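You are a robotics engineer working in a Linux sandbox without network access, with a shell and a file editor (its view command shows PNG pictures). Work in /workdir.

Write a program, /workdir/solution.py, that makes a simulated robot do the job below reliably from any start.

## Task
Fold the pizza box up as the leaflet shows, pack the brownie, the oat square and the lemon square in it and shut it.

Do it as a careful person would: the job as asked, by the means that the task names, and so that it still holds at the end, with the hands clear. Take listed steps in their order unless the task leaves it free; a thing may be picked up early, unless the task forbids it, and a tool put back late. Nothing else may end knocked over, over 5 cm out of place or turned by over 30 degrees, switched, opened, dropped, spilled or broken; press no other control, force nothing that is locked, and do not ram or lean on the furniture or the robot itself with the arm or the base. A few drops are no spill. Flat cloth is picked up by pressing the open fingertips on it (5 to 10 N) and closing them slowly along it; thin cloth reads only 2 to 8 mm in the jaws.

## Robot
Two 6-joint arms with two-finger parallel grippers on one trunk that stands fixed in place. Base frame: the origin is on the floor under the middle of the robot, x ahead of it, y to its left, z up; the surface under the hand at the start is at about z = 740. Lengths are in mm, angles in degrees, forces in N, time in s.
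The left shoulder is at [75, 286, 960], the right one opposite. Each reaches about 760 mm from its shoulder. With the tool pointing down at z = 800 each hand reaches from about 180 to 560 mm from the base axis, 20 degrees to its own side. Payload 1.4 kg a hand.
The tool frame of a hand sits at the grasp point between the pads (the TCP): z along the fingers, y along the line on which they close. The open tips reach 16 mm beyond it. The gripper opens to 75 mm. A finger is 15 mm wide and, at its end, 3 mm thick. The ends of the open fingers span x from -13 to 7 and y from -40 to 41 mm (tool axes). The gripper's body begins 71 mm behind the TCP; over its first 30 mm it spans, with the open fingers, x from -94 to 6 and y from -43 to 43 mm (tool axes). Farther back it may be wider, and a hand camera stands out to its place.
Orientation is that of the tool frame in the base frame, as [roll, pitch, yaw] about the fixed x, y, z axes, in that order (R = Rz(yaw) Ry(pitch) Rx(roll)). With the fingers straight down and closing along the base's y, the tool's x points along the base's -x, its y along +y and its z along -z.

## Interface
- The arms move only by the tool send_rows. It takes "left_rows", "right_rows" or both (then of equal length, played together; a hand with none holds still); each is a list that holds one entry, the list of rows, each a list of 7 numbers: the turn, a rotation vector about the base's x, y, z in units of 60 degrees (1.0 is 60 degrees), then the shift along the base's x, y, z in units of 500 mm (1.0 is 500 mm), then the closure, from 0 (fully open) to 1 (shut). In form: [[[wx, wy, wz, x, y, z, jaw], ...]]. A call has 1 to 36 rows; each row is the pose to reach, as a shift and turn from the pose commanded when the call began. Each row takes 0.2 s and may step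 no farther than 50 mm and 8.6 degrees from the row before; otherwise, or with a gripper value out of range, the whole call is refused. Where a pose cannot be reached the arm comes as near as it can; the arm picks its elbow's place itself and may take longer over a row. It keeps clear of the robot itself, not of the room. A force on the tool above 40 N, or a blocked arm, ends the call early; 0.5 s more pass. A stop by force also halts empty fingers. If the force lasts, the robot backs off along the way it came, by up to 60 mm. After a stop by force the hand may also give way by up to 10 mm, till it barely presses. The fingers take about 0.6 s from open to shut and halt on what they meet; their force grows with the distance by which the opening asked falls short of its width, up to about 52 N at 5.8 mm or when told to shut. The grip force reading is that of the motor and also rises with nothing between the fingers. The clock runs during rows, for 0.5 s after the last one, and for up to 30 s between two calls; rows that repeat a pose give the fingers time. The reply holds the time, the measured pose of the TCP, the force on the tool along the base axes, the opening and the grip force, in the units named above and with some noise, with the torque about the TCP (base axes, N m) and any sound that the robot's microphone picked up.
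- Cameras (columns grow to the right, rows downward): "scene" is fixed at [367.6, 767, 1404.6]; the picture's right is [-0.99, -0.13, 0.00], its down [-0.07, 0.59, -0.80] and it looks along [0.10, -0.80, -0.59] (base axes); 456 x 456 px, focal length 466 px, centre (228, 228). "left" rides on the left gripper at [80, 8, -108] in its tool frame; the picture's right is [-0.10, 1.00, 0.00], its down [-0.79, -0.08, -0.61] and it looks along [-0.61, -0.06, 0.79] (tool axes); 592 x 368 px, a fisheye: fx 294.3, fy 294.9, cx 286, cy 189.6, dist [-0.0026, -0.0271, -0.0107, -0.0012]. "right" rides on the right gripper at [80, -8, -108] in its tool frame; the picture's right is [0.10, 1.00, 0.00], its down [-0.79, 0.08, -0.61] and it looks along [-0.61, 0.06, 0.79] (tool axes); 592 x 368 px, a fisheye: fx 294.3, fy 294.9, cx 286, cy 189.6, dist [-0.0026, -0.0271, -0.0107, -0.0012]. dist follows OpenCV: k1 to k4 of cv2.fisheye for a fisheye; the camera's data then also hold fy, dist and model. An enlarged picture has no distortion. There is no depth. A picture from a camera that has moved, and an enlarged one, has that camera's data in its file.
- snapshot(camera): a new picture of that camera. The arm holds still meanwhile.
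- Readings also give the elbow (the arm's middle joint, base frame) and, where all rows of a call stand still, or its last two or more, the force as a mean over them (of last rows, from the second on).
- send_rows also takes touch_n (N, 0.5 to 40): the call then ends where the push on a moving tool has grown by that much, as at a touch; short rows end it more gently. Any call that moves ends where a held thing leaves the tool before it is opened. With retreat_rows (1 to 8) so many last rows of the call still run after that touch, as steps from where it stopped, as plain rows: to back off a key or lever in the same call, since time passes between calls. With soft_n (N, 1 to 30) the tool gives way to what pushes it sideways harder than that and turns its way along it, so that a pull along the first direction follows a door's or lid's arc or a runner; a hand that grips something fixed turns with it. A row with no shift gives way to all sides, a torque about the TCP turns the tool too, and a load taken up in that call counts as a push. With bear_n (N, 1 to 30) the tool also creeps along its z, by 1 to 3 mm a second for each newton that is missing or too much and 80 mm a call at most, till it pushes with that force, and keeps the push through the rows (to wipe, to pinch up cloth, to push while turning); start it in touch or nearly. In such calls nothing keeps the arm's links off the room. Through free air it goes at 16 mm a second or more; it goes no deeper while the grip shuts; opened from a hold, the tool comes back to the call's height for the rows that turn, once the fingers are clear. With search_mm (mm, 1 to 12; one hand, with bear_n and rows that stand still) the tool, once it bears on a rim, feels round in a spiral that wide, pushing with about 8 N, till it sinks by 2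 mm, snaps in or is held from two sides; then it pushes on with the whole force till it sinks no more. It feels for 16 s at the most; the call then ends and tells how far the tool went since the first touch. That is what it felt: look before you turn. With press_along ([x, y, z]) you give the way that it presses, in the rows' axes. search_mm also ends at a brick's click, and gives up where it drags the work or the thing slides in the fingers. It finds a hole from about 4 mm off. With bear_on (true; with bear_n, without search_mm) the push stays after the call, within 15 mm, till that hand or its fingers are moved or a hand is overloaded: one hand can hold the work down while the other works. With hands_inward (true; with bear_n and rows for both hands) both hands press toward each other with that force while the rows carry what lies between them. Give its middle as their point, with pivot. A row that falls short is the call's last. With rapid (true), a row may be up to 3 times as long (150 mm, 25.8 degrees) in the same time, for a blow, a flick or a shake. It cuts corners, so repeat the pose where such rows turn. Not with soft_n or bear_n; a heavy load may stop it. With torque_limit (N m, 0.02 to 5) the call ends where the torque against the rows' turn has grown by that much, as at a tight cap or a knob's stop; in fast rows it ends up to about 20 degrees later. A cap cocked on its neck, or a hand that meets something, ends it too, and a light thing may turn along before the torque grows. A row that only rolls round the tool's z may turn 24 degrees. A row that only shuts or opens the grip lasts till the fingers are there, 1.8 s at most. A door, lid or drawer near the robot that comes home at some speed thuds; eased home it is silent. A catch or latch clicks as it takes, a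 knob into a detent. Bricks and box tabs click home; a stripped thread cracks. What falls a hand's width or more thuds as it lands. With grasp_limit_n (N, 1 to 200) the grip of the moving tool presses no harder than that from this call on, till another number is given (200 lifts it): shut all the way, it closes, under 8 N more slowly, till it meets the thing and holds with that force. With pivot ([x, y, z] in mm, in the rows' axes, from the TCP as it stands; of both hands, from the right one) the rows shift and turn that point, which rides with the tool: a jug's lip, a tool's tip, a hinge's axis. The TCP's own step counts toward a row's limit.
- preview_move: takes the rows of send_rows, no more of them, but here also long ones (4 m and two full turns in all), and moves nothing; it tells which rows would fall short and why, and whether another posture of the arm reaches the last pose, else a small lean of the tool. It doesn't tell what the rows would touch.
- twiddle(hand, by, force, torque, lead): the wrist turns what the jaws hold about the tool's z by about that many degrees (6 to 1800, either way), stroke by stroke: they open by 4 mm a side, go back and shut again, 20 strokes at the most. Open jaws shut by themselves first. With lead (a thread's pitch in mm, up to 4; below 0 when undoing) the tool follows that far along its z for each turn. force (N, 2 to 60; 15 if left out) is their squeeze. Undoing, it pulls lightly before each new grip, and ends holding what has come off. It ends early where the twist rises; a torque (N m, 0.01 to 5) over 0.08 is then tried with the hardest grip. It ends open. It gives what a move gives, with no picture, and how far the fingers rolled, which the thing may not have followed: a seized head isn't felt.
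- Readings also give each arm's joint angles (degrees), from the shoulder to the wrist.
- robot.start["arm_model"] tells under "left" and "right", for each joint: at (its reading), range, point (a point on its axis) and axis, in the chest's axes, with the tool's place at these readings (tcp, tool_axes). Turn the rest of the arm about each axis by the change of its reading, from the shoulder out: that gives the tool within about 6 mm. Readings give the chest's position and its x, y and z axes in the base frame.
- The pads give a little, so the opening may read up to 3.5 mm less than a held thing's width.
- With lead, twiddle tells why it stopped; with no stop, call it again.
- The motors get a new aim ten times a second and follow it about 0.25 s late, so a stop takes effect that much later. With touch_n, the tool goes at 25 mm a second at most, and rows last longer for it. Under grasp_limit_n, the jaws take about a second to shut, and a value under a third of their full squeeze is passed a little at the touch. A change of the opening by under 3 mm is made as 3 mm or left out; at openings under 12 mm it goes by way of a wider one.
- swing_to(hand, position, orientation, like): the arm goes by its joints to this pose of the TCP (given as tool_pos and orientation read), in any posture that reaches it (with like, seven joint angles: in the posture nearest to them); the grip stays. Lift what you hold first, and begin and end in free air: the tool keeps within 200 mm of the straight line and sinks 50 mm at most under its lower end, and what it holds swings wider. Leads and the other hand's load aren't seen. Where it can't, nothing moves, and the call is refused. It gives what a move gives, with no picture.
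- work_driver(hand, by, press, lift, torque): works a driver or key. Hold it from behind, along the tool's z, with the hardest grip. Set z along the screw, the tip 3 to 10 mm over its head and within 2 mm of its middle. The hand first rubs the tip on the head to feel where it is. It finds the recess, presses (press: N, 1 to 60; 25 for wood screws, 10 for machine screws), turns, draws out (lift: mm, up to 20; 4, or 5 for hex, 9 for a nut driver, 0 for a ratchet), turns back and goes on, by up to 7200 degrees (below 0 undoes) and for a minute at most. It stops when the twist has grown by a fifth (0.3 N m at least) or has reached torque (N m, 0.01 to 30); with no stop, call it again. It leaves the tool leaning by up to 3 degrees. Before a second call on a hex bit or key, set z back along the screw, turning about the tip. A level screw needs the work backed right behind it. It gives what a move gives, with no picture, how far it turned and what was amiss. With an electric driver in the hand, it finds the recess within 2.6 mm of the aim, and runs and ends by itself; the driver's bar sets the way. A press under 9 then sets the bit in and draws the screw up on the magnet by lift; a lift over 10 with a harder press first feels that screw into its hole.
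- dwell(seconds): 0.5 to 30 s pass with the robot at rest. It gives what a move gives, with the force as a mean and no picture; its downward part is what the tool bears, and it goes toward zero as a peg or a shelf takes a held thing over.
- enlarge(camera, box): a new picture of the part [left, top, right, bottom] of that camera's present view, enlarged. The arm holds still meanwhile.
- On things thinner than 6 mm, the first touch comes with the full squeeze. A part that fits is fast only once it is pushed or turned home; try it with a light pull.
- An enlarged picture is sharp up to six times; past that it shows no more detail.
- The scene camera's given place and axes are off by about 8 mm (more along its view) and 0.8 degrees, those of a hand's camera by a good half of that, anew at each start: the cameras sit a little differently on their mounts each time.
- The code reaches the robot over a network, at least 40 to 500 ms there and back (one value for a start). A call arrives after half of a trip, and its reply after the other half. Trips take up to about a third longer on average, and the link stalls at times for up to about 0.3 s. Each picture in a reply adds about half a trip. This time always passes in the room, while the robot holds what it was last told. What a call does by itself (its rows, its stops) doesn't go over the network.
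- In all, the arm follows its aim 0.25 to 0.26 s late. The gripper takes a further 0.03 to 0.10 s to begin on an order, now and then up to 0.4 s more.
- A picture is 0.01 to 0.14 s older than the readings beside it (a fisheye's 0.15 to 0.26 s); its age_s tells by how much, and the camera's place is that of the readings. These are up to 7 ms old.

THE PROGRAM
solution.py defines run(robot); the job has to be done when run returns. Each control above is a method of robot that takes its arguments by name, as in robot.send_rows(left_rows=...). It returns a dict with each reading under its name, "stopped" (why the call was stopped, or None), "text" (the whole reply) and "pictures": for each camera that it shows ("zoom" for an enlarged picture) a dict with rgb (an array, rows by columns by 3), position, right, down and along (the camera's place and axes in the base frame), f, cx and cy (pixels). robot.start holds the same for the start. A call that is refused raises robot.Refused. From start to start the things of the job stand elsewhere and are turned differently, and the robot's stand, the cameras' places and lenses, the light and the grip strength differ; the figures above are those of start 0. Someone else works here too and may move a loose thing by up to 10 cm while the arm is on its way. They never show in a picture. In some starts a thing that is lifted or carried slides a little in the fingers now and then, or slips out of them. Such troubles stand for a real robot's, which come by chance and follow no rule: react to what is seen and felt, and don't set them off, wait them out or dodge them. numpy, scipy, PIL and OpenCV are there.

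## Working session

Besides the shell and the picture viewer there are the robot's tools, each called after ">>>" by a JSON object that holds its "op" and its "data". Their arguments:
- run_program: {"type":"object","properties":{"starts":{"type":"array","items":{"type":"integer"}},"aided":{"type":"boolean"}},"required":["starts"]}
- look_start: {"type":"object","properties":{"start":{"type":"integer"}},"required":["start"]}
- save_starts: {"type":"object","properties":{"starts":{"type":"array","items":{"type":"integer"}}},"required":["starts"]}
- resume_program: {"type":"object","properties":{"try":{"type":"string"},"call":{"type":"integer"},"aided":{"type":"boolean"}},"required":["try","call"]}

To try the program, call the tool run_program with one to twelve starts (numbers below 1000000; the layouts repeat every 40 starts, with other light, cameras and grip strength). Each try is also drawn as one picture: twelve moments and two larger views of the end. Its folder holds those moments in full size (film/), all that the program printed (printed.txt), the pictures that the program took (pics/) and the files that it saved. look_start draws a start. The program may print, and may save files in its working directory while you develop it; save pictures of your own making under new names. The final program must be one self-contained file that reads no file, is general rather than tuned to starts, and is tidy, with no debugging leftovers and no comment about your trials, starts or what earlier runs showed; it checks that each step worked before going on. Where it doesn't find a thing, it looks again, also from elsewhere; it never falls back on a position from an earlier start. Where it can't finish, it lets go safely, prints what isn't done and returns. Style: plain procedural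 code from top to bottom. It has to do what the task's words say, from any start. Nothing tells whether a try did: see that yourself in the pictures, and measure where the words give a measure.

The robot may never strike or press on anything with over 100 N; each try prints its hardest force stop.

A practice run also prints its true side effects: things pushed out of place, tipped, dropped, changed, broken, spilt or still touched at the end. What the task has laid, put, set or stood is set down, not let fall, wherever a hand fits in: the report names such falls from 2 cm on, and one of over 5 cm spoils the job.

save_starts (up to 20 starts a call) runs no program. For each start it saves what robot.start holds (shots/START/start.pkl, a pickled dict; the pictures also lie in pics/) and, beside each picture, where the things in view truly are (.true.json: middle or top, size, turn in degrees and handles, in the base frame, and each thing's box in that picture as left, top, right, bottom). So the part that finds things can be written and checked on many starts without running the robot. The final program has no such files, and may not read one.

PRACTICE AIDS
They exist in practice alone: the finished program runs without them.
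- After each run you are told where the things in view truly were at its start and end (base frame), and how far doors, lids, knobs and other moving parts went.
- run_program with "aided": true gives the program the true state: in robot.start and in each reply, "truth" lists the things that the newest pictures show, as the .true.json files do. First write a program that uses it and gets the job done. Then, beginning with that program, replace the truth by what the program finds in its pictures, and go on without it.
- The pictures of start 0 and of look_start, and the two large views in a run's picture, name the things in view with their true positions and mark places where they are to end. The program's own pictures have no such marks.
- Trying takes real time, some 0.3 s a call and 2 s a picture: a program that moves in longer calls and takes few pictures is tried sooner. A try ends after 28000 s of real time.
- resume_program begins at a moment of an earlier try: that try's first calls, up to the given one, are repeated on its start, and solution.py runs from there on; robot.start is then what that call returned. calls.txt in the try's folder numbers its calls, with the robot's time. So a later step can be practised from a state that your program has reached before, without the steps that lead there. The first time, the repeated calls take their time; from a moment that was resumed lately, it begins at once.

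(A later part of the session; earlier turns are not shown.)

```bash
cd /workdir && cat tmp/main_035.py | head -60; echo ------; cat tmp/main_044.py | head -60; echo -----; cat tmp/main_052.py | tail -30; for r in 046 049; do ls runs/${r}*; done
```

```text
RESUME=('033_start34',95)
def flap(name,crease,inward,L,shifts):
    best=(-99,);t=np.cross(UP,[*inward,0])[:2]
    for side in(1,-1):
      for pitch in(0,12,-12,24,-24):
        for sh in shifts:
            g=flap_grip(np.array(crease)+t*sh,inward,L,side,pitch);g['names']=[name]
            way=[astride(g,13,60,-4.5,L+16,L+16),astride(g,13,1.5,-4.5,L+16,L+16,17),astride(g,4,1.5,48,L,L,17)]+stroke_way(g,39,115)[0]+stroke_way(g,72,160)[0]
            Q,m,B,_=reach('left',on_box(way));sc=min(m.min()*4,room('left',B).min()*2,off_card(B,None,[name]).min()*3,24)-abs(pitch)/3-abs(sh)/5
            if sc>best[0]: best=(sc,g,side,pitch,sh,m.min())
    say(name,best[0],best[2:]);g=best[1]
    ratchet('left',g);setbox()
    for end in(115,132,160): stroke('left',g,true_angles()[name],end);setbox()
def main():
    things34();setbox()
    A=S['angles'];best=(-99,)
    H=holds('left',[(x,y) for x in(-35,-20,0,20) for y in(10,30,50)],A,20)
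    for pitch in(10,22,35):
      for x in(10,35):
        ways=roll_way(-1,pitch,x,A['front wall'],A['wall top']+A['inner wall'])
        Q,m,B,_=reach('right',on_box(sum(ways,[])));hs,c,R=best_hold(H,B[8::2]);sc=min(m.min()*4,room('right',B).min()*2,hs)-pitch/10-x/20
        if sc>best[0]: best=(sc,ways,c,R,pitch,x)
    sc,ways,c,R,pitch,x=best
    say('roll',sc,pitch,x,to_box(c),R[:,2])
    hold_down('left',c,R,20);travel('right',on_box(ways[0])[0])
    work('right',ways[0][1:11],grasp_limit_n=200);rep('rise','right')
    work('right',ways[0][11:]);rep('back','right')
    work('right',ways[1][:6]);rep('up','right')
    work('right',ways[1][6:]);rep('over','right')
    work('right',ways[2][:3]);rep('down','right')
    work('right',ways[2][3:]);rep('down','right')
    k=ways[2][-1];work('right',[dict(k,w=0,n=3)]);rep('pinch','right')
    work('right',[dict(k,w=35,F=np.zeros(3),n=3),dict(k,w=35,F=np.zeros(3),p=k['p']+70*UP)]);rep('off','right')
    park('right');lift_off('left');setbox()
    if S['angles']['inner wall']<75 and S['robot'].start: return
    drag('left',(0,40),(256,160),-90,turn(UP,90)@DOWN)
    if not S['robot'].start: S['place']=(np.array([256,160,740.]),turn(UP,-90));globals()['setbox']=lambda:0
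    flap('lid flap',(0,280.4),(0,-1),38.1,(0,-20,20))
    flap('right lid wing',(72,212),(-1,0),37.8,(0,-15,15))
    flap('left lid wing',(-72,212),(1,0),37.8,(0,-15,15))
    travel('left',pose([300,180,930],DOWN,75));S['robot'].snapshot(camera='left');rep('end')
------
RESUME=('042_start34',133)
def flap(name,crease,inward,L,shifts):
    best=(-99,);t=np.cross(UP,[*inward,0])[:2]
    for side in(1,-1):
      for pitch in(0,12,-12):
        for sh in shifts:
            g=flap_grip(np.array(crease)+t*sh,inward,L,side,pitch);g['names']=[name]
            way=[astride(g,13,60,-4.5,L+16,L+16),astride(g,13,1.5,-4.5,L+16,L+16,17),astride(g,4,1.5,48,L,L,17)]+stroke_way(g,39,115)[0]+stroke_way(g,72,160)[0]
            Q,m,B,_=reach('left',on_box(way));sc=min(m.min()*4,room('left',B).min()*2,off_card(B,None,[name]).min()*3,24)-abs(pitch)/3-abs(sh)/5
            if sc>best[0]: best=(sc,g,side,pitch,sh,m.min())
    say(name,best[0],best[2:]);g=best[1]
    try:
        ratchet('left',g);setbox()
        for end in(115,140,168): stroke('left',g,true_angles().get(name,40),end);setbox()
    except Setback as e:
        say(e);lift_off('left');setbox()
def main():
    things34();setbox()
    flap('lid flap',(0,280.4),(0,-1),38.1,(0,-20,20))
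    flap('right lid wing',(72,212),(-1,0),37.8,(0,-15,15))
    flap('left lid wing',(-72,212),(1,0),37.8,(0,-15,15))
    travel('left',pose([430,180,930],DOWN,75));S['robot'].snapshot(camera='left');rep('end')
-----
            sc=min(m.min()*3,room('right',B).min()*2,40)-abs(pitch-22)/5-np.degrees(abs(Q[0,5]-Q[3,5]))/30
            if sc>best[0]: best=(sc,get,put,pitch,yaw,m)
    sc,get,put,pitch,yaw,m=best;say(name,sc,pitch,yaw,m)
    travel('right',get[0]);move('right',get[1:]);move('right',[dict(get[2],w=0,n=2)],grasp_limit_n=4,wait=3);rep('grip','right')
    say('force',S['reply']['right_gripper_force'])
    move('right',[dict(get[2],w=0,p=c+47*UP),put[0]]);rep('over','right')
    move('right',put[1:3]);rep('down','right');move('right',put[3:]);say(to_box(np.array(TRUTH[name]['centre'])),TRUTH[name]['yaw'])
def main():
    things34();dry=not S['robot'].start
    if dry: globals()['setbox']=lambda:0
    work('right',[at_T(T,x=45) for T in(80,65,45)]);k=at_T(45,x=45);work('right',[dict(k,p=k['p']+[60,0,0])])
    work('left',[front_clamp(0,w=30,n=3),front_clamp(0,w=30,up=60)]);rep('pass1');park('left');setbox()
    for name,spot in(('brownie',(0,-28)),('oat square',(-36,31)),('lemon square',(36,31))): pack(name,spot)
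    setbox();rep('packed');k=at_T(42);travel('right',on_box([dict(k,p=k['p']+[80,0,0])])[0])
    travel('left',on_box([front_clamp(0,w=30,up=60)])[0])
    work('left',[front_clamp(0,w=30),front_clamp(0,n=5),front_clamp(0,press=4)],grasp_limit_n=200);rep('clamp','left')
    work('right',[k]+[at_T(T,F=(T-40)/40) for T in(55,70,85,100)]);rep(100,'left','right')
    for T in(122,135):
        work('right',[at_T(t,F=2) for t in(T-10,T)]);rep(T,'left','right')
        if not dry and norm(pushing('right'))>7: return
    work('left',[front_clamp(0,w=16,n=3),front_clamp(0,w=16,up=22,back=2),front_clamp(0,w=16,up=22,back=20),front_clamp(0,w=16,back=20,up=-5)]);rep('free','right')
    if not dry and abs(TRUTH['pizza box']['centre'][0]-340)>40: return
    work('left',[front_clamp(0,w=16,back=32,up=-5)])
    for T in(150,160,166,172,180):
        work('right',[at_T(T,F=2.5)]);rep(T,'right')
    work('right',[at_T(180,F=7)]);rep('press','right')
    S['robot'].snapshot(camera='left')
    k=at_T(180);work('right',[k,dict(k,p=k['p']+15*UP)]);rep('up','right')
    work('right',[dict(k,p=k['p']+[0,0,40])]);rep('off','right')
    S['robot'].dwell(seconds=10);rep('wait');S['robot'].snapshot(camera='scene')
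calls.txt
film
film.png
log.pkl
out.txt
pics
printed.txt
solution.py
state.pkl
calls.txt
film
film.png
log.pkl
out.txt
pics
printed.txt
solution.py
state.pkl
```

View /workdir/runs/056_start34/film.png

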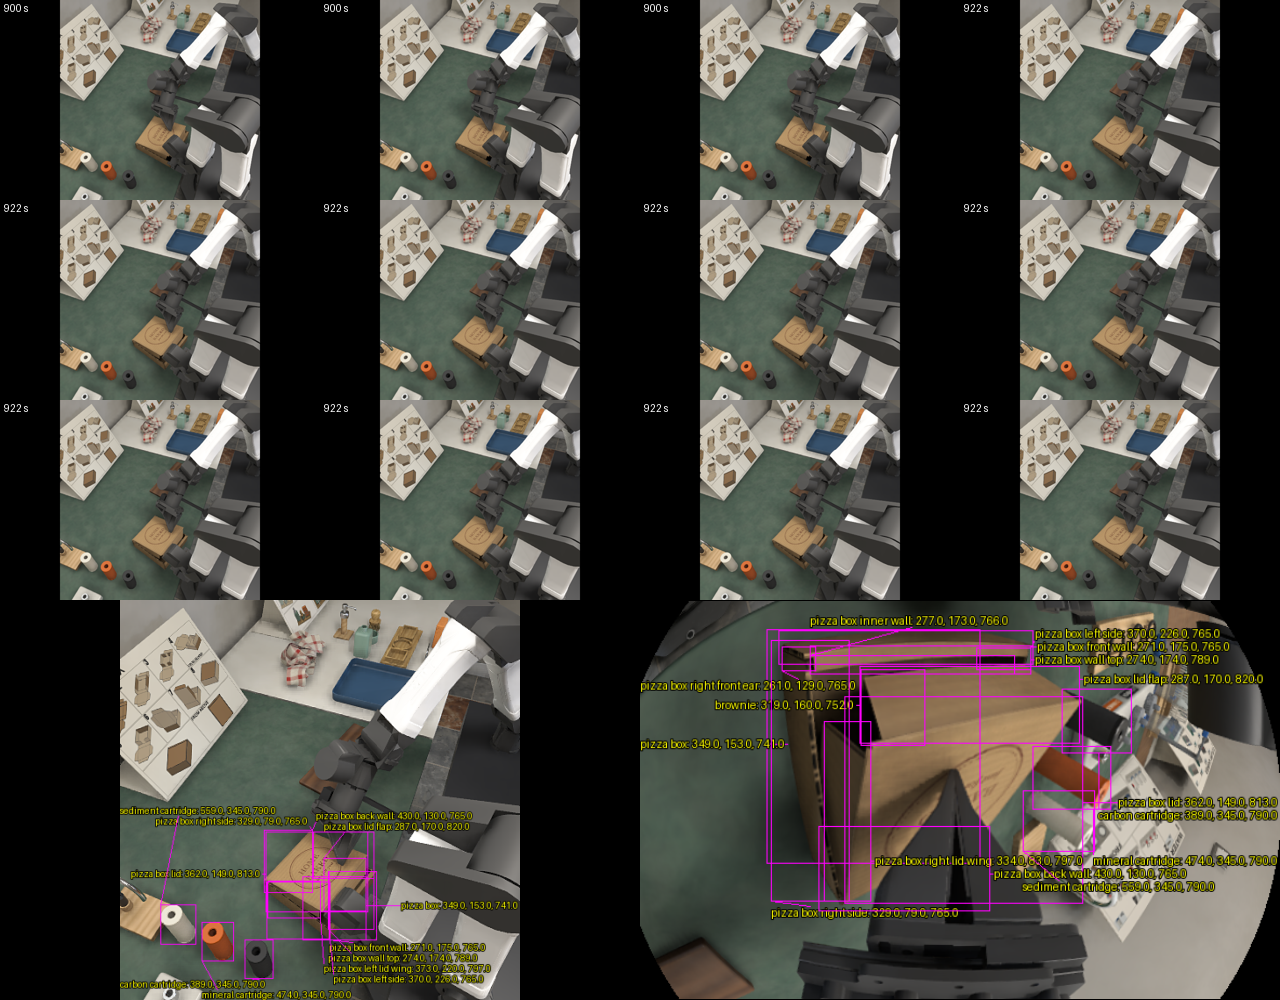

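```bash
cd /workdir && for r in 040 046 049 052 054 056 057; do echo == $r; cat runs/${r}*/out.txt | cut -c1-170 | head -44; done; sed -n '/^RESUME=(/,$p' runs/049*/solution.py; sed -n '/^RESUME=(/,$p' runs/040*/solution.py
```

```text
== 040
104 start 90.2 72.4 107.8 tab -75.34 4.21 9.2 10.2 [-2.8  0.6 -6.8]
105 pinch 90.2 72.5 107.7 tab -75.33 4.20 9.2 10.7 [-2.6  0.6 -6.5]
106 lifted 90.3 72.9 107.3 tab -75.32 4.15 9.2 10.8 [-2.6  0.7 -6.7]
33.37225394372599 [ 0.4 -0.2 -0.9]
108 on top 90.2 73.3 106.9 tab -75.31 4.11 9.2 11.0 [-2.6  0.7 -6.7]
109 8 90.0 73.9 106.4 tab -75.38 4.07 9.2 10.7 [-2.5  0.6 -6.4]
109  l -48,-75,52 e-2,-1,-2 F1,-0,-8 w0.0 | 398,146,-89 fw90 iw106 lbe61 lfe90 ls89 rbe73 rfe90 rs89 wt74
!! 110 heard: click, click
110 16 90.2 80.7 99.8 tab -75.36 3.27 9.2 12.5 [-2.4  0.5 -6.3]
110  l -48,-75,52 e-2,-0,-4 F1,-0,-15 w0.0 | 398,146,-89 iw100 wt81
111 24 90.2 81.0 99.4 tab -75.27 3.23 9.2 11.8 [-2.4  0.5 -6.3]
111  l -48,-75,52 e-3,0,-5 F1,-0,-23 w0.0 | 398,146,-89 
112 30 90.3 88.4 92.2 tab -75.35 2.36 9.2 10.5 [-2.2  0.4 -5.9]
112  l -48,-75,52 e-3,1,-6 F0,-0,-28 w0.0 | 398,146,-89 iw92 wt88
113 lifted 90.3 89.1 91.5 tab -75.35 2.28 9.2 10.0 [-2.1  0.4 -5.7]
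114 open 89.4 87.6 91.5 tab -74.16 2.57 13.3 0.1 [-2.3  0.4 -6.2]
115 open 89.4 87.6 91.5 tab -74.16 2.57 16.3 0.0 [-2.2  0.3 -6.1]
116 open 89.4 87.6 91.5 tab -74.16 2.57 19.2 0.1 [-2.1  0.3 -5.9]
117 open 89.4 87.6 91.5 tab -74.16 2.57 25.2 0.1 [-2.2  0.3 -6. ]
118 open 89.4 87.6 91.5 tab -74.16 2.57 35.1 0.1 [-2.3  0.4 -6.3]
119 dwell 89.4 87.6 91.5 tab -74.16 2.57 35.1 0.1 [-2.3  0.4 -6.3]
120 dwell 89.4 87.6 91.5 tab -74.16 2.57 35.1 0.1 [-2.3  0.4 -6.3]
121 dwell 89.4 87.6 91.5 tab -74.16 2.57 35.1 0.1 [-2.3  0.4 -6.3]
122 dwell 89.4 87.6 91.5 tab -74.16 2.57 35.1 0.1 [-2.3  0.4 -6.3]
123 dwell 89.4 87.6 91.5 tab -74.16 2.57 35.1 0.1 [-2.3  0.4 -6.3]
== 046
lid flap 24.0 (1, 0, 0, np.float64(10.73171434232674))
37.67694373422088 [25. 50.  3.] [ 0.3  0.6 -0.8]
150 fold 115 l 0,245,3 e-1,-1,-2 F1,-0,-11 w36.6 | 242,172,-90 fw89 iw92 lbe61 lfe90 ls89 lf113 rbe72 rfe90 rs89 wt88
151 off l 0,245,57 e-0,-0,-1 F-0,-0,2 w69.6 | 242,172,-90 lf60
152 fold 140 l 0,258,22 e-0,-3,-3 F-2,-7,-2 w28.9 | 242,172,-90 lf145
153 off l 0,232,57 e0,2,-1 F-0,-0,2 w69.9 | 242,172,-90 lf78
154 fold 165 l 0,252,11 e-2,-5,-5 F-0,-2,-10 w18.5 | 242,172,-90 lf170
155 off l 0,231,57 e0,1,0 F-0,-0,2 w70.3 | 242,172,-90 lf93
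161 drag l 6,151,63 e1,1,-0 F0,0,2 w59.6 | 261,151,-92 
right lid wing 16.0 (1, -24, 0, np.float64(44.44901546583972))
163 press l 59,212,3 e0,-3,-1 F-2,0,-16 w53.3 | 261,151,-92 
164 squeeze l 59,212,3 e2,-3,-2 F-3,0,-16 w46.6 | 262,150,-92 
165 tilt l 68,212,3 e-13,-5,-7 F1,-1,-11 w21.8 | 261,149,-93 
167 squeeze l 68,212,3 e3,-4,-1 F-2,0,-16 w43.7 | 262,148,-93 
168 tilt l 68,212,3 e-7,-4,-5 F-0,-1,-10 w27.8 | 262,148,-93 rlw2
170 squeeze l 68,212,3 e6,-4,-2 F-3,1,-17 w43.3 | 262,147,-93 
171 tilt l 68,212,3 e-4,-5,-5 F-1,-2,-9 w27.0 | 262,147,-94 
173 squeeze l 68,212,3 e8,-5,-2 F-3,1,-17 w43.3 | 262,146,-94 
174 tilt l 68,212,3 e-4,-6,-7 F-2,-2,-7 w18.5 | 261,145,-94 rlw6
176 squeeze l 68,212,3 e10,-7,-2 F-3,1,-18 w42.5 | 261,146,-94 
177 tilt l 68,212,3 e-3,-9,-8 F-2,-2,-8 w15.2 | 260,146,-95 
179 squeeze l 68,212,3 e11,-9,-1 F-3,2,-19 w42.2 | 260,146,-95 
180 tilt l 68,212,3 e2,-14,-7 F-3,-1,-8 w19.6 | 259,147,-94 rlw12
182 squeeze l 68,212,3 e12,2,-1 F-3,-0,-16 w34.8 | 258,146,-94 rlw8
183 tilt l 68,212,3 e5,0,-1 F-4,-3,-6 w34.8 | 255,150,-93 rlw36
185 back l 47,212,22 e1,-0,-0 F-0,-1,2 w74.7 | 253,152,-91 rlw10
186 fold 115 l 41,212,3 e-3,-4,-4 F-2,-0,-14 w32.2 | 253,151,-92 
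187 off l 41,212,57 e0,-0,-1 F-0,-1,5 w70.3 | 254,151,-92 
188 fold 140 l 56,212,17 e-2,-2,-4 F-2,0,-14 w17.8 | 253,150,-92 
189 off l 41,212,57 e1,-1,-2 F-0,-1,5 w69.9 | 253,150,-92 
191 fold 165 l 51,212,9 e-1,-4,-4 F-2,-1,-12 w7.8 | 253,149,-92 rlw15
192 off l 41,212,57 e-0,-0,-1 F-0,-1,5 w70.3 | 253,149,-92 
left lid wing 16.0 (-1, -24, 0, np.float64(35.800354291524236))
194 press l -59,212,3 e-2,-5,-2 F3,0,-16 w53.6 | 253,149,-92 
195 squeeze l -59,212,3 e-4,-5,-3 F4,0,-18 w47.0 | 254,149,-92 
196 tilt l -68,212,3 e16,-4,-8 F-2,1,-17 w12.9 | 254,151,-92 
198 squeeze l -68,212,3 e-6,-6,-3 F3,-0,-15 w45.1 | 254,152,-91 
199 tilt l -68,212,3 e7,-4,-7 F-1,-0,-15 w21.5 | 254,152,-91 
201 squeeze l -68,212,3 e-8,-5,-3 F3,0,-17 w44.4 | 254,152,-91 
202 tilt l -68,212,3 e4,-4,-6 F-0,0,-16 w22.9 | 254,153,-91 llw2
204 squeeze l -68,212,3 e-10,-6,-3 F4,0,-17 w44.0 | 254,153,-91 
205 tilt l -68,212,3 e4,-5,-8 F-0,-0,-14 w12.2 | 253,153,-91 llw12
207 squeeze l -68,212,3 e-12,-7,-3 F4,1,-19 w39.2 | 253,153,-91 
208 tilt l -68,212,3 e-9,-6,-2 F2,-1,-14 w35.9 | 253,153,-91 llw48
== 049
ear 1 1 right 23 24 hold [-45. 112.   3.] [-0.  -0.5 -0.9]
249 swept r 63,71,22 e15,-14,-10 F0,-1,3 w44.0 | 345,149,-91 fw89 iw92 lbe60 lfe90 llw93 ls89 lf92 rbe151 rfe90 rlw91 rs89 wt87
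250 pinched r 72,53,22 e2,2,-3 F-0,-1,1 w12.9 | 345,149,-91 rbe167
251 off r 63,109,67 e2,-0,-8 F0,-1,3 w44.0 | 345,149,-91 rbe88
ear -1 1 left 35 12 hold [ 45. 112.   3.] [ 0.2  0.4 -0.9]
258 swept l -63,66,22 e-9,-18,-5 F-0,-0,1 w44.0 | 345,149,-91 lbe144
259 pinched l -72,48,22 e-2,2,-0 F0,-0,1 w13.3 | 345,148,-91 lbe165 ls91
260 off l -63,104,67 e-1,1,1 F0,-0,2 w44.0 | 345,148,-91 lbe87
265 clamp l -15,-78,25 e-0,-4,-3 F1,0,-1 w8.9 | 341,148,-90 iw94
266 tip l -15,-88,25 e-1,-4,-2 F-1,-0,1 w8.9 | 334,149,-91 t20 bw-2
268 peg r 45,218,84 e-1,-0,2 F-1,0,-0 w0.0 | 334,149,-91 t20 
269 flat l -15,-78,25 e-2,2,-3 F-2,-1,1 w8.9 | 349,148,-90 t2 bw29 l11
270 55 l -15,-78,25 e-2,-0,-3 F-1,-1,-1 w8.9 r 45,198,109 e3,-1,-9 F-2,-0,1 w0.0 | 345,148,-90 t1 
271 75 l -15,-78,25 e-2,-1,-3 F-2,-1,-0 w8.9 r 45,160,137 e2,-4,-8 F-2,-0,1 w0.0 | 345,149,-90 t1 bw58
272 95 l -15,-78,25 e-2,-1,-3 F-1,-1,-1 w8.9 r 45,115,152 e2,-8,-9 F-2,-0,-0 w0.0 | 345,149,-90 t1 bw79 l10
273 115 l -15,-78,25 e-3,-3,-3 F-1,-0,-2 w8.9 r 45,64,150 e6,2,-11 F-3,-2,-2 w0.0 | 342,147,-92 t1 bw90 l13 rbe90
!! 274 the left forearm leant on something, up to 5 N
274 130 l -15,-78,25 e-3,-8,-3 F-0,1,-3 w8.9 r 45,28,136 e13,31,-1 F-5,-5,-3 w0.0 | 336,144,-94 
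!! 276 the left forearm leant on something, up to 5 N
276 free r 45,28,136 e3,-7,-9 F-0,-1,-1 w0.0 | 220,233,-133 bw48 llw85 l5 lf90 rbe88 wt85
278 140 r 45,8,123 e9,-19,-23 F-1,-0,-2 w0.0 | 214,238,-136 
279 150 r 45,-8,108 e13,-19,-24 F-2,0,-1 w0.0 | 209,244,-138 t1 
280 160 r 45,-22,91 e14,-16,-25 F-2,-0,-3 w0.0 | 201,267,-142 bw42
281 168 r 45,-27,76 e20,-17,-30 F-3,0,-3 w0.0 | 198,284,-145 bw36 l3
282 174 r 45,-29,65 e21,-16,-32 F-1,0,-1 w0.0 | 197,293,-147 bw32
283 180 r 45,-30,53 e22,-15,-33 F-2,1,-2 w0.0 | 195,301,-147 t2 
284 press r 45,-30,53 e40,-24,-53 F-1,-0,-3 w0.0 | 148,277,-94 t53 bw35
!! 285 right hand out of reach, approached as far as the arm can: row 1 (row 1: the arm would meet the robot's body; short by 9.0 mm and 2.0 degrees) heard: thud
d(hand, np.vstack([aims] + [aims[-1]] * wait), list(W) + [W[-1]] * wait, **options)
    ~~~~^^^^^^^^^^^^^^^^^^^^^^^^^^^^^^^^^^^^^^^^^^^^^^^^^^^^^^^^^^^^^^^^^^^^^^^^^^^^^^^^^^
  File "solution.py", line 181, in send
    raise Setback(reply['stopped'] or 'the %s arm fell short' % hand)
<run_path>.Setback: the right arm fell short

== 052
274 pass1 | 347,148,-91 bw26 fw89 iw94 lbe87 lfe90 llw93 ls91 lf92 rbe88 rfe90 rlw91 rs90 wt85
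brownie 26.287790643910558 25 441.0 [52.9 59.5 59.5 32.7 36.4 36.7 36.7 31.8]
278 grip r 271,104,16 e2,-3,-5 F-0,0,-1 w39.6 | 347,148,-91 
force 4.7
279 over r -0,-28,62 e1,-1,-2 F1,-0,1 w39.6 | 347,148,-91 
280 down r -0,-28,6 e1,-3,2 F-2,1,-4 w39.6 | 347,148,-91 
[  2.5 -29.   12. ] 179.0
oat square 23.178649142603156 35 431.0 [55.2 54.8 54.5 20.1 23.  23.2 23.2 19.4]
284 grip r 360,85,16 e0,-2,-3 F-0,-0,0 w39.6 | 347,148,-91 
force 4.9
285 over r -36,31,62 e2,-1,-2 F0,-0,-1 w39.6 | 347,148,-91 
286 down r -36,31,6 e2,-3,3 F-2,1,-3 w39.6 | 347,148,-91 
[-29.6  31.5  12. ] 179.0
lemon square 25.732862132771405 25 350.0 [46.1 43.2 42.8 29.2 32.9 33.3 33.3 28.4]
290 grip r 448,68,16 e3,-3,-3 F0,1,-2 w41.4 | 347,148,-91 
force 3.5
291 over r 36,31,62 e1,-1,-2 F0,-0,0 w41.4 | 347,148,-91 
292 down r 36,31,6 e1,-3,-1 F-1,0,-3 w41.4 | 347,148,-91 
[39.5 31.7 12. ] -90.0
293 packed | 347,148,-91 
296 clamp l -14,-78,32 e-0,-2,-3 F1,-0,-5 w8.9 | 345,148,-90 iw96
297 100 l -14,-78,32 e-0,0,-3 F1,-1,-4 w8.9 r 25,79,160 e0,-9,-6 F-2,0,-0 w0.0 | 348,153,-87 
298 122 l -14,-78,32 e-0,0,-3 F1,-1,-4 w8.9 r 25,27,147 e2,-12,-11 F-1,-0,-2 w0.0 | 348,153,-88 
299 135 l -14,-78,32 e-0,0,-3 F1,-1,-4 w8.9 r 25,6,132 e4,-12,-13 F-1,-0,-1 w0.0 | 348,153,-88 
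300 free r 25,6,132 e4,-12,-13 F-1,-0,-1 w0.0 | 353,136,-87 
302 150 r 25,-13,110 e7,-11,-12 F-1,-0,-1 w0.0 | 353,136,-87 
303 160 r 25,-22,92 e9,-10,-15 F-1,-0,-1 w0.0 | 353,136,-87 
304 166 r 25,-26,81 e9,-7,-15 F-1,-0,-1 w0.0 | 353,136,-87 
305 172 r 25,-29,70 e11,-7,-15 F-2,-0,-3 w0.0 | 353,136,-87 
306 180 r 25,-30,54 e12,-5,-15 F-3,0,-2 w0.0 | 352,136,-87 
307 press r 25,-30,54 e25,-10,-36 F-1,-0,-2 w0.0 | 352,136,-87 
309 up r 25,-30,69 e0,3,-1 F0,-1,1 w0.0 | 352,136,-87 
310 off r 25,-30,94 e0,3,-2 F-0,-1,0 w0.0 | 352,136,-87 
311 wait | 352,136,-87 
== 054
301 stop l 18,-87,20 e-2,-3,-3 F-1,-1,1 w0.0 r 25,221,84 e0,1,1 F0,0,0 w0.0 | 352,148,-91 bw43 fw89 iw96 lbe87 lfe90 llw93 ls91 lf92 rbe88 rfe90 rlw91 rs90 wt84
302 100 l 18,-87,20 e-2,-2,-3 F-1,-1,1 w0.0 r 25,79,160 e0,-5,-5 F-1,-1,-1 w0.0 | 349,147,-93 bw90 l8 rbe90
303 125 l 18,-87,20 e-2,-3,-3 F-1,-1,2 w0.0 r 25,22,144 e2,-5,-7 F-1,-1,-1 w0.0 | 342,144,-98 l35
304 145 l 18,-87,20 e-1,-2,-3 F-0,-1,1 w0.0 r 25,-7,118 e3,-5,-8 F-1,-1,-2 w0.0 | 343,144,-98 l56
305 158 l 18,-87,20 e-1,-2,-3 F-1,-1,1 w0.0 r 25,-20,96 e3,-3,-4 F-1,-1,-3 w0.0 | 343,144,-98 l66
306 165 l 18,-87,20 e-1,-2,-3 F-1,-1,1 w0.0 r 25,-25,83 e2,-3,-5 F-1,-1,-3 w0.0 | 343,144,-98 l74
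307 172 l 18,-87,20 e-1,-2,-3 F-0,-1,1 w0.0 r 25,-29,70 e0,1,6 F-4,-0,-6 w0.0 | 343,146,-98 
308 180 l 18,-87,20 e-1,-3,-3 F-0,-1,1 w0.0 r 25,-30,54 e-7,6,20 F-4,-0,-7 w0.0 | 344,153,-98 bw87 l78 lf87
== 056
314 180 r 25,-30,54 e7,-0,-9 F-4,-1,-7 w0.0 | 349,152,-105 bw90 fw89 iw96 lbe87 lfe90 llw93 ls91 l92 lf93 rbe90 rfe90 rlw91 rs90 wt83
315 press r 25,-30,54 e8,-1,-11 F-3,-1,-11 w0.0 | 349,152,-105 
317 up r 25,-30,64 e2,1,-3 F-1,-0,-1 w0.0 | 349,153,-106 bw89 l86
318 off r 25,-30,89 e-2,2,2 F-0,-0,-1 w0.0 | 349,153,-106 bw85 l76
319 wait | 349,153,-106 
== 057
320 held r 28,-31,54 e8,-1,-11 F-3,-1,-11 w0.0 | 349,153,-105 bw90 fw89 iw96 lbe87 lfe90 llw93 ls91 l92 lf93 rbe90 rfe90 rlw91 rs90 wt83
321 up r 25,-30,64 e-1,2,-2 F-1,-0,-1 w0.0 | 349,154,-105 bw87 l87
322 165 r 25,-25,83 e-2,1,1 F4,0,3 w0.0 | 349,154,-105 l78
323 150 r 25,-13,110 e1,0,-2 F3,0,3 w0.0 | 349,154,-105 bw84 l68
324 130 r 25,14,138 e2,-1,-3 F1,0,2 w0.0 | 349,154,-105 bw76 l59
325 110 r 25,52,157 e1,0,-3 F1,0,1 w0.0 | 349,154,-105 bw61
326 90 r 25,106,158 e0,1,-1 F1,0,1 w0.0 | 349,154,-105 bw53 l57
327 70 r 25,164,139 e1,1,-2 F-0,0,0 w0.0 | 349,154,-105 
328 off | 349,154,-105 
329 wait | 349,154,-105 
330 wait | 349,154,-105 
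RESUME=('047_start34',244)
exec(open('/workdir/tmp/main_044.py').read().split('def ma'+'in')[0].split('\n',1)[1])
def along(a): return np.array([0,cosd(a),sind(a)])
def peg(bw,lid,r=112,yaw=15,F=0,gap=0):
    T=bw+lid;n=along(T+90);slope=np.clip((T-80)*.55,0,45)
    R=turn(UP,-yaw)@turn(Y_AXIS,90-slope)@turn(UP,90)@DOWN
    p=np.array([45,81.6,1.5])+47.3*along(bw)+r*along(T)-(max(3,7-27*R[:,2]@n)+1.5+gap)*n
    return pose(p,R,0,F=F*n)
def front_clamp(tip,pitch=15,w=0,up=0,press=0,n=0):
    R=turn(X_AXIS,tip)@turn(Y_AXIS,-pitch)@turn(UP,180)@DOWN
    hinge=np.array([0,-83,0])
    return pose(hinge+turn(X_AXIS,tip)@([-15,-78.2,25]-hinge)+up*UP,R,w,F=-press*UP,n=n)
def main():
    things34();setbox();dry=not S['robot'].start
    if dry: globals()['setbox']=lambda:0
    park('left');fold_ear(1,1);setbox();fold_ear(-1,1);setbox()
    travel('left',on_box([front_clamp(0,w=30,up=70)])[0])
    work('left',[front_clamp(0,w=30),front_clamp(0,n=5)],grasp_limit_n=200);rep('clamp','left')
    work('left',[front_clamp(22,press=2)]);rep('tip','left')
    k=peg(23,18);out=dict(k,p=k['p']+[55,0,0])
    travel('right',on_box([out])[0]);work('right',[k]);rep('peg','right')
    work('left',[front_clamp(0,press=5)]);rep('flat','left')
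    for T in(55,75,95,115,130):
        work('right',[peg(.56*t,.44*t,F=.8+t/80) for t in(T-12,T)]);rep(T,'left','right')
        if not dry and T>90 and true_angles()['back wall']<30: return
    S['robot'].snapshot(camera='scene')
    work('left',[front_clamp(0,w=30,n=3),front_clamp(0,w=30,up=30),dict(front_clamp(0,w=30),p=np.array([-90,-105,80]))]);rep('free','right')
    travel('left',pose([250,330,930],DOWN,75))
    for T in(140,150,160,168,174,180):
        work('right',[peg(min(.56*T,90),T-min(.56*T,90),F=3+(T-140)/20)]);rep(T,'right')
    for F in(10,18):
        work('right',[peg(90,90,F=F)]);rep('press','right')
    S['robot'].snapshot(camera='left')
    k=peg(90,90);work('right',[k,dict(k,p=k['p']+30*UP)]);rep('up','right')
    work('right',[dict(k,p=k['p']+[70,0,60])]);rep('off','right')
    S['robot'].dwell(seconds=10);rep('wait');S['robot'].snapshot(camera='left')
RESUME=('035_start34',104)
def fr(tag):
    A=true_angles();f,t,i=[A[n] for n in('front wall','wall top','inner wall')]
    al=lambda a:np.array([-cosd(a),sind(a)])
    p=[-81.6,1.5]+47*al(f)+6.73*al(f+t)+46.3*al(f+t+i)
    say(len(LOG),tag,f,t,i,'tab %.2f %.2f'%tuple(p),opening('right'),S['reply']['right_gripper_force'],pushing('right')@S['place'][1])
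def main():
    things34();setbox()
    ways=roll_way(-1,35,35,15,0);D=ways[2]
    k=D[-1];fr('start')
    work('right',[dict(k,w=0,n=6)],grasp_limit_n=8);fr('pinch')
    lift_off('left');fr('lifted')
    best=(-99,)
    for R in LEANS:
        way=on_box([pose([-48,-75.5,100],R,0),pose([-48,-75.5,52],R,0),pose([-48,-75.5,52],R,0,F=-30*UP)])
        Q,m,B,Bo=reach('left',way);sc=min(m.min()*3,room('left',B).min()*2,apart(B,arm_now('right')).min()-10,apart(Bo,arm_now('right')).min()-10,off_body('left',Bo).min(),30)+R[2,2]*-10
        if sc>best[0] and abs(R[0,1])>.8: best=(sc,R,way)
    say(best[0],best[1][:,2]);R=best[1]
    travel('left',best[2][0]);move('left',best[2][1:2]);fr('on top')
    for f in(8,16,24,30):
        work('left',[pose([-48,-75.5,52],R,0,F=-f*UP)],wait=1);fr(f);rep('','left')
    lift_off('left');fr('lifted')
    for w in(13,16,19,25,35):
        work('right',[dict(k,w=w,n=2)]);fr('open')
    for i in range(5): S['robot'].dwell(seconds=3);fr('dwell')
```

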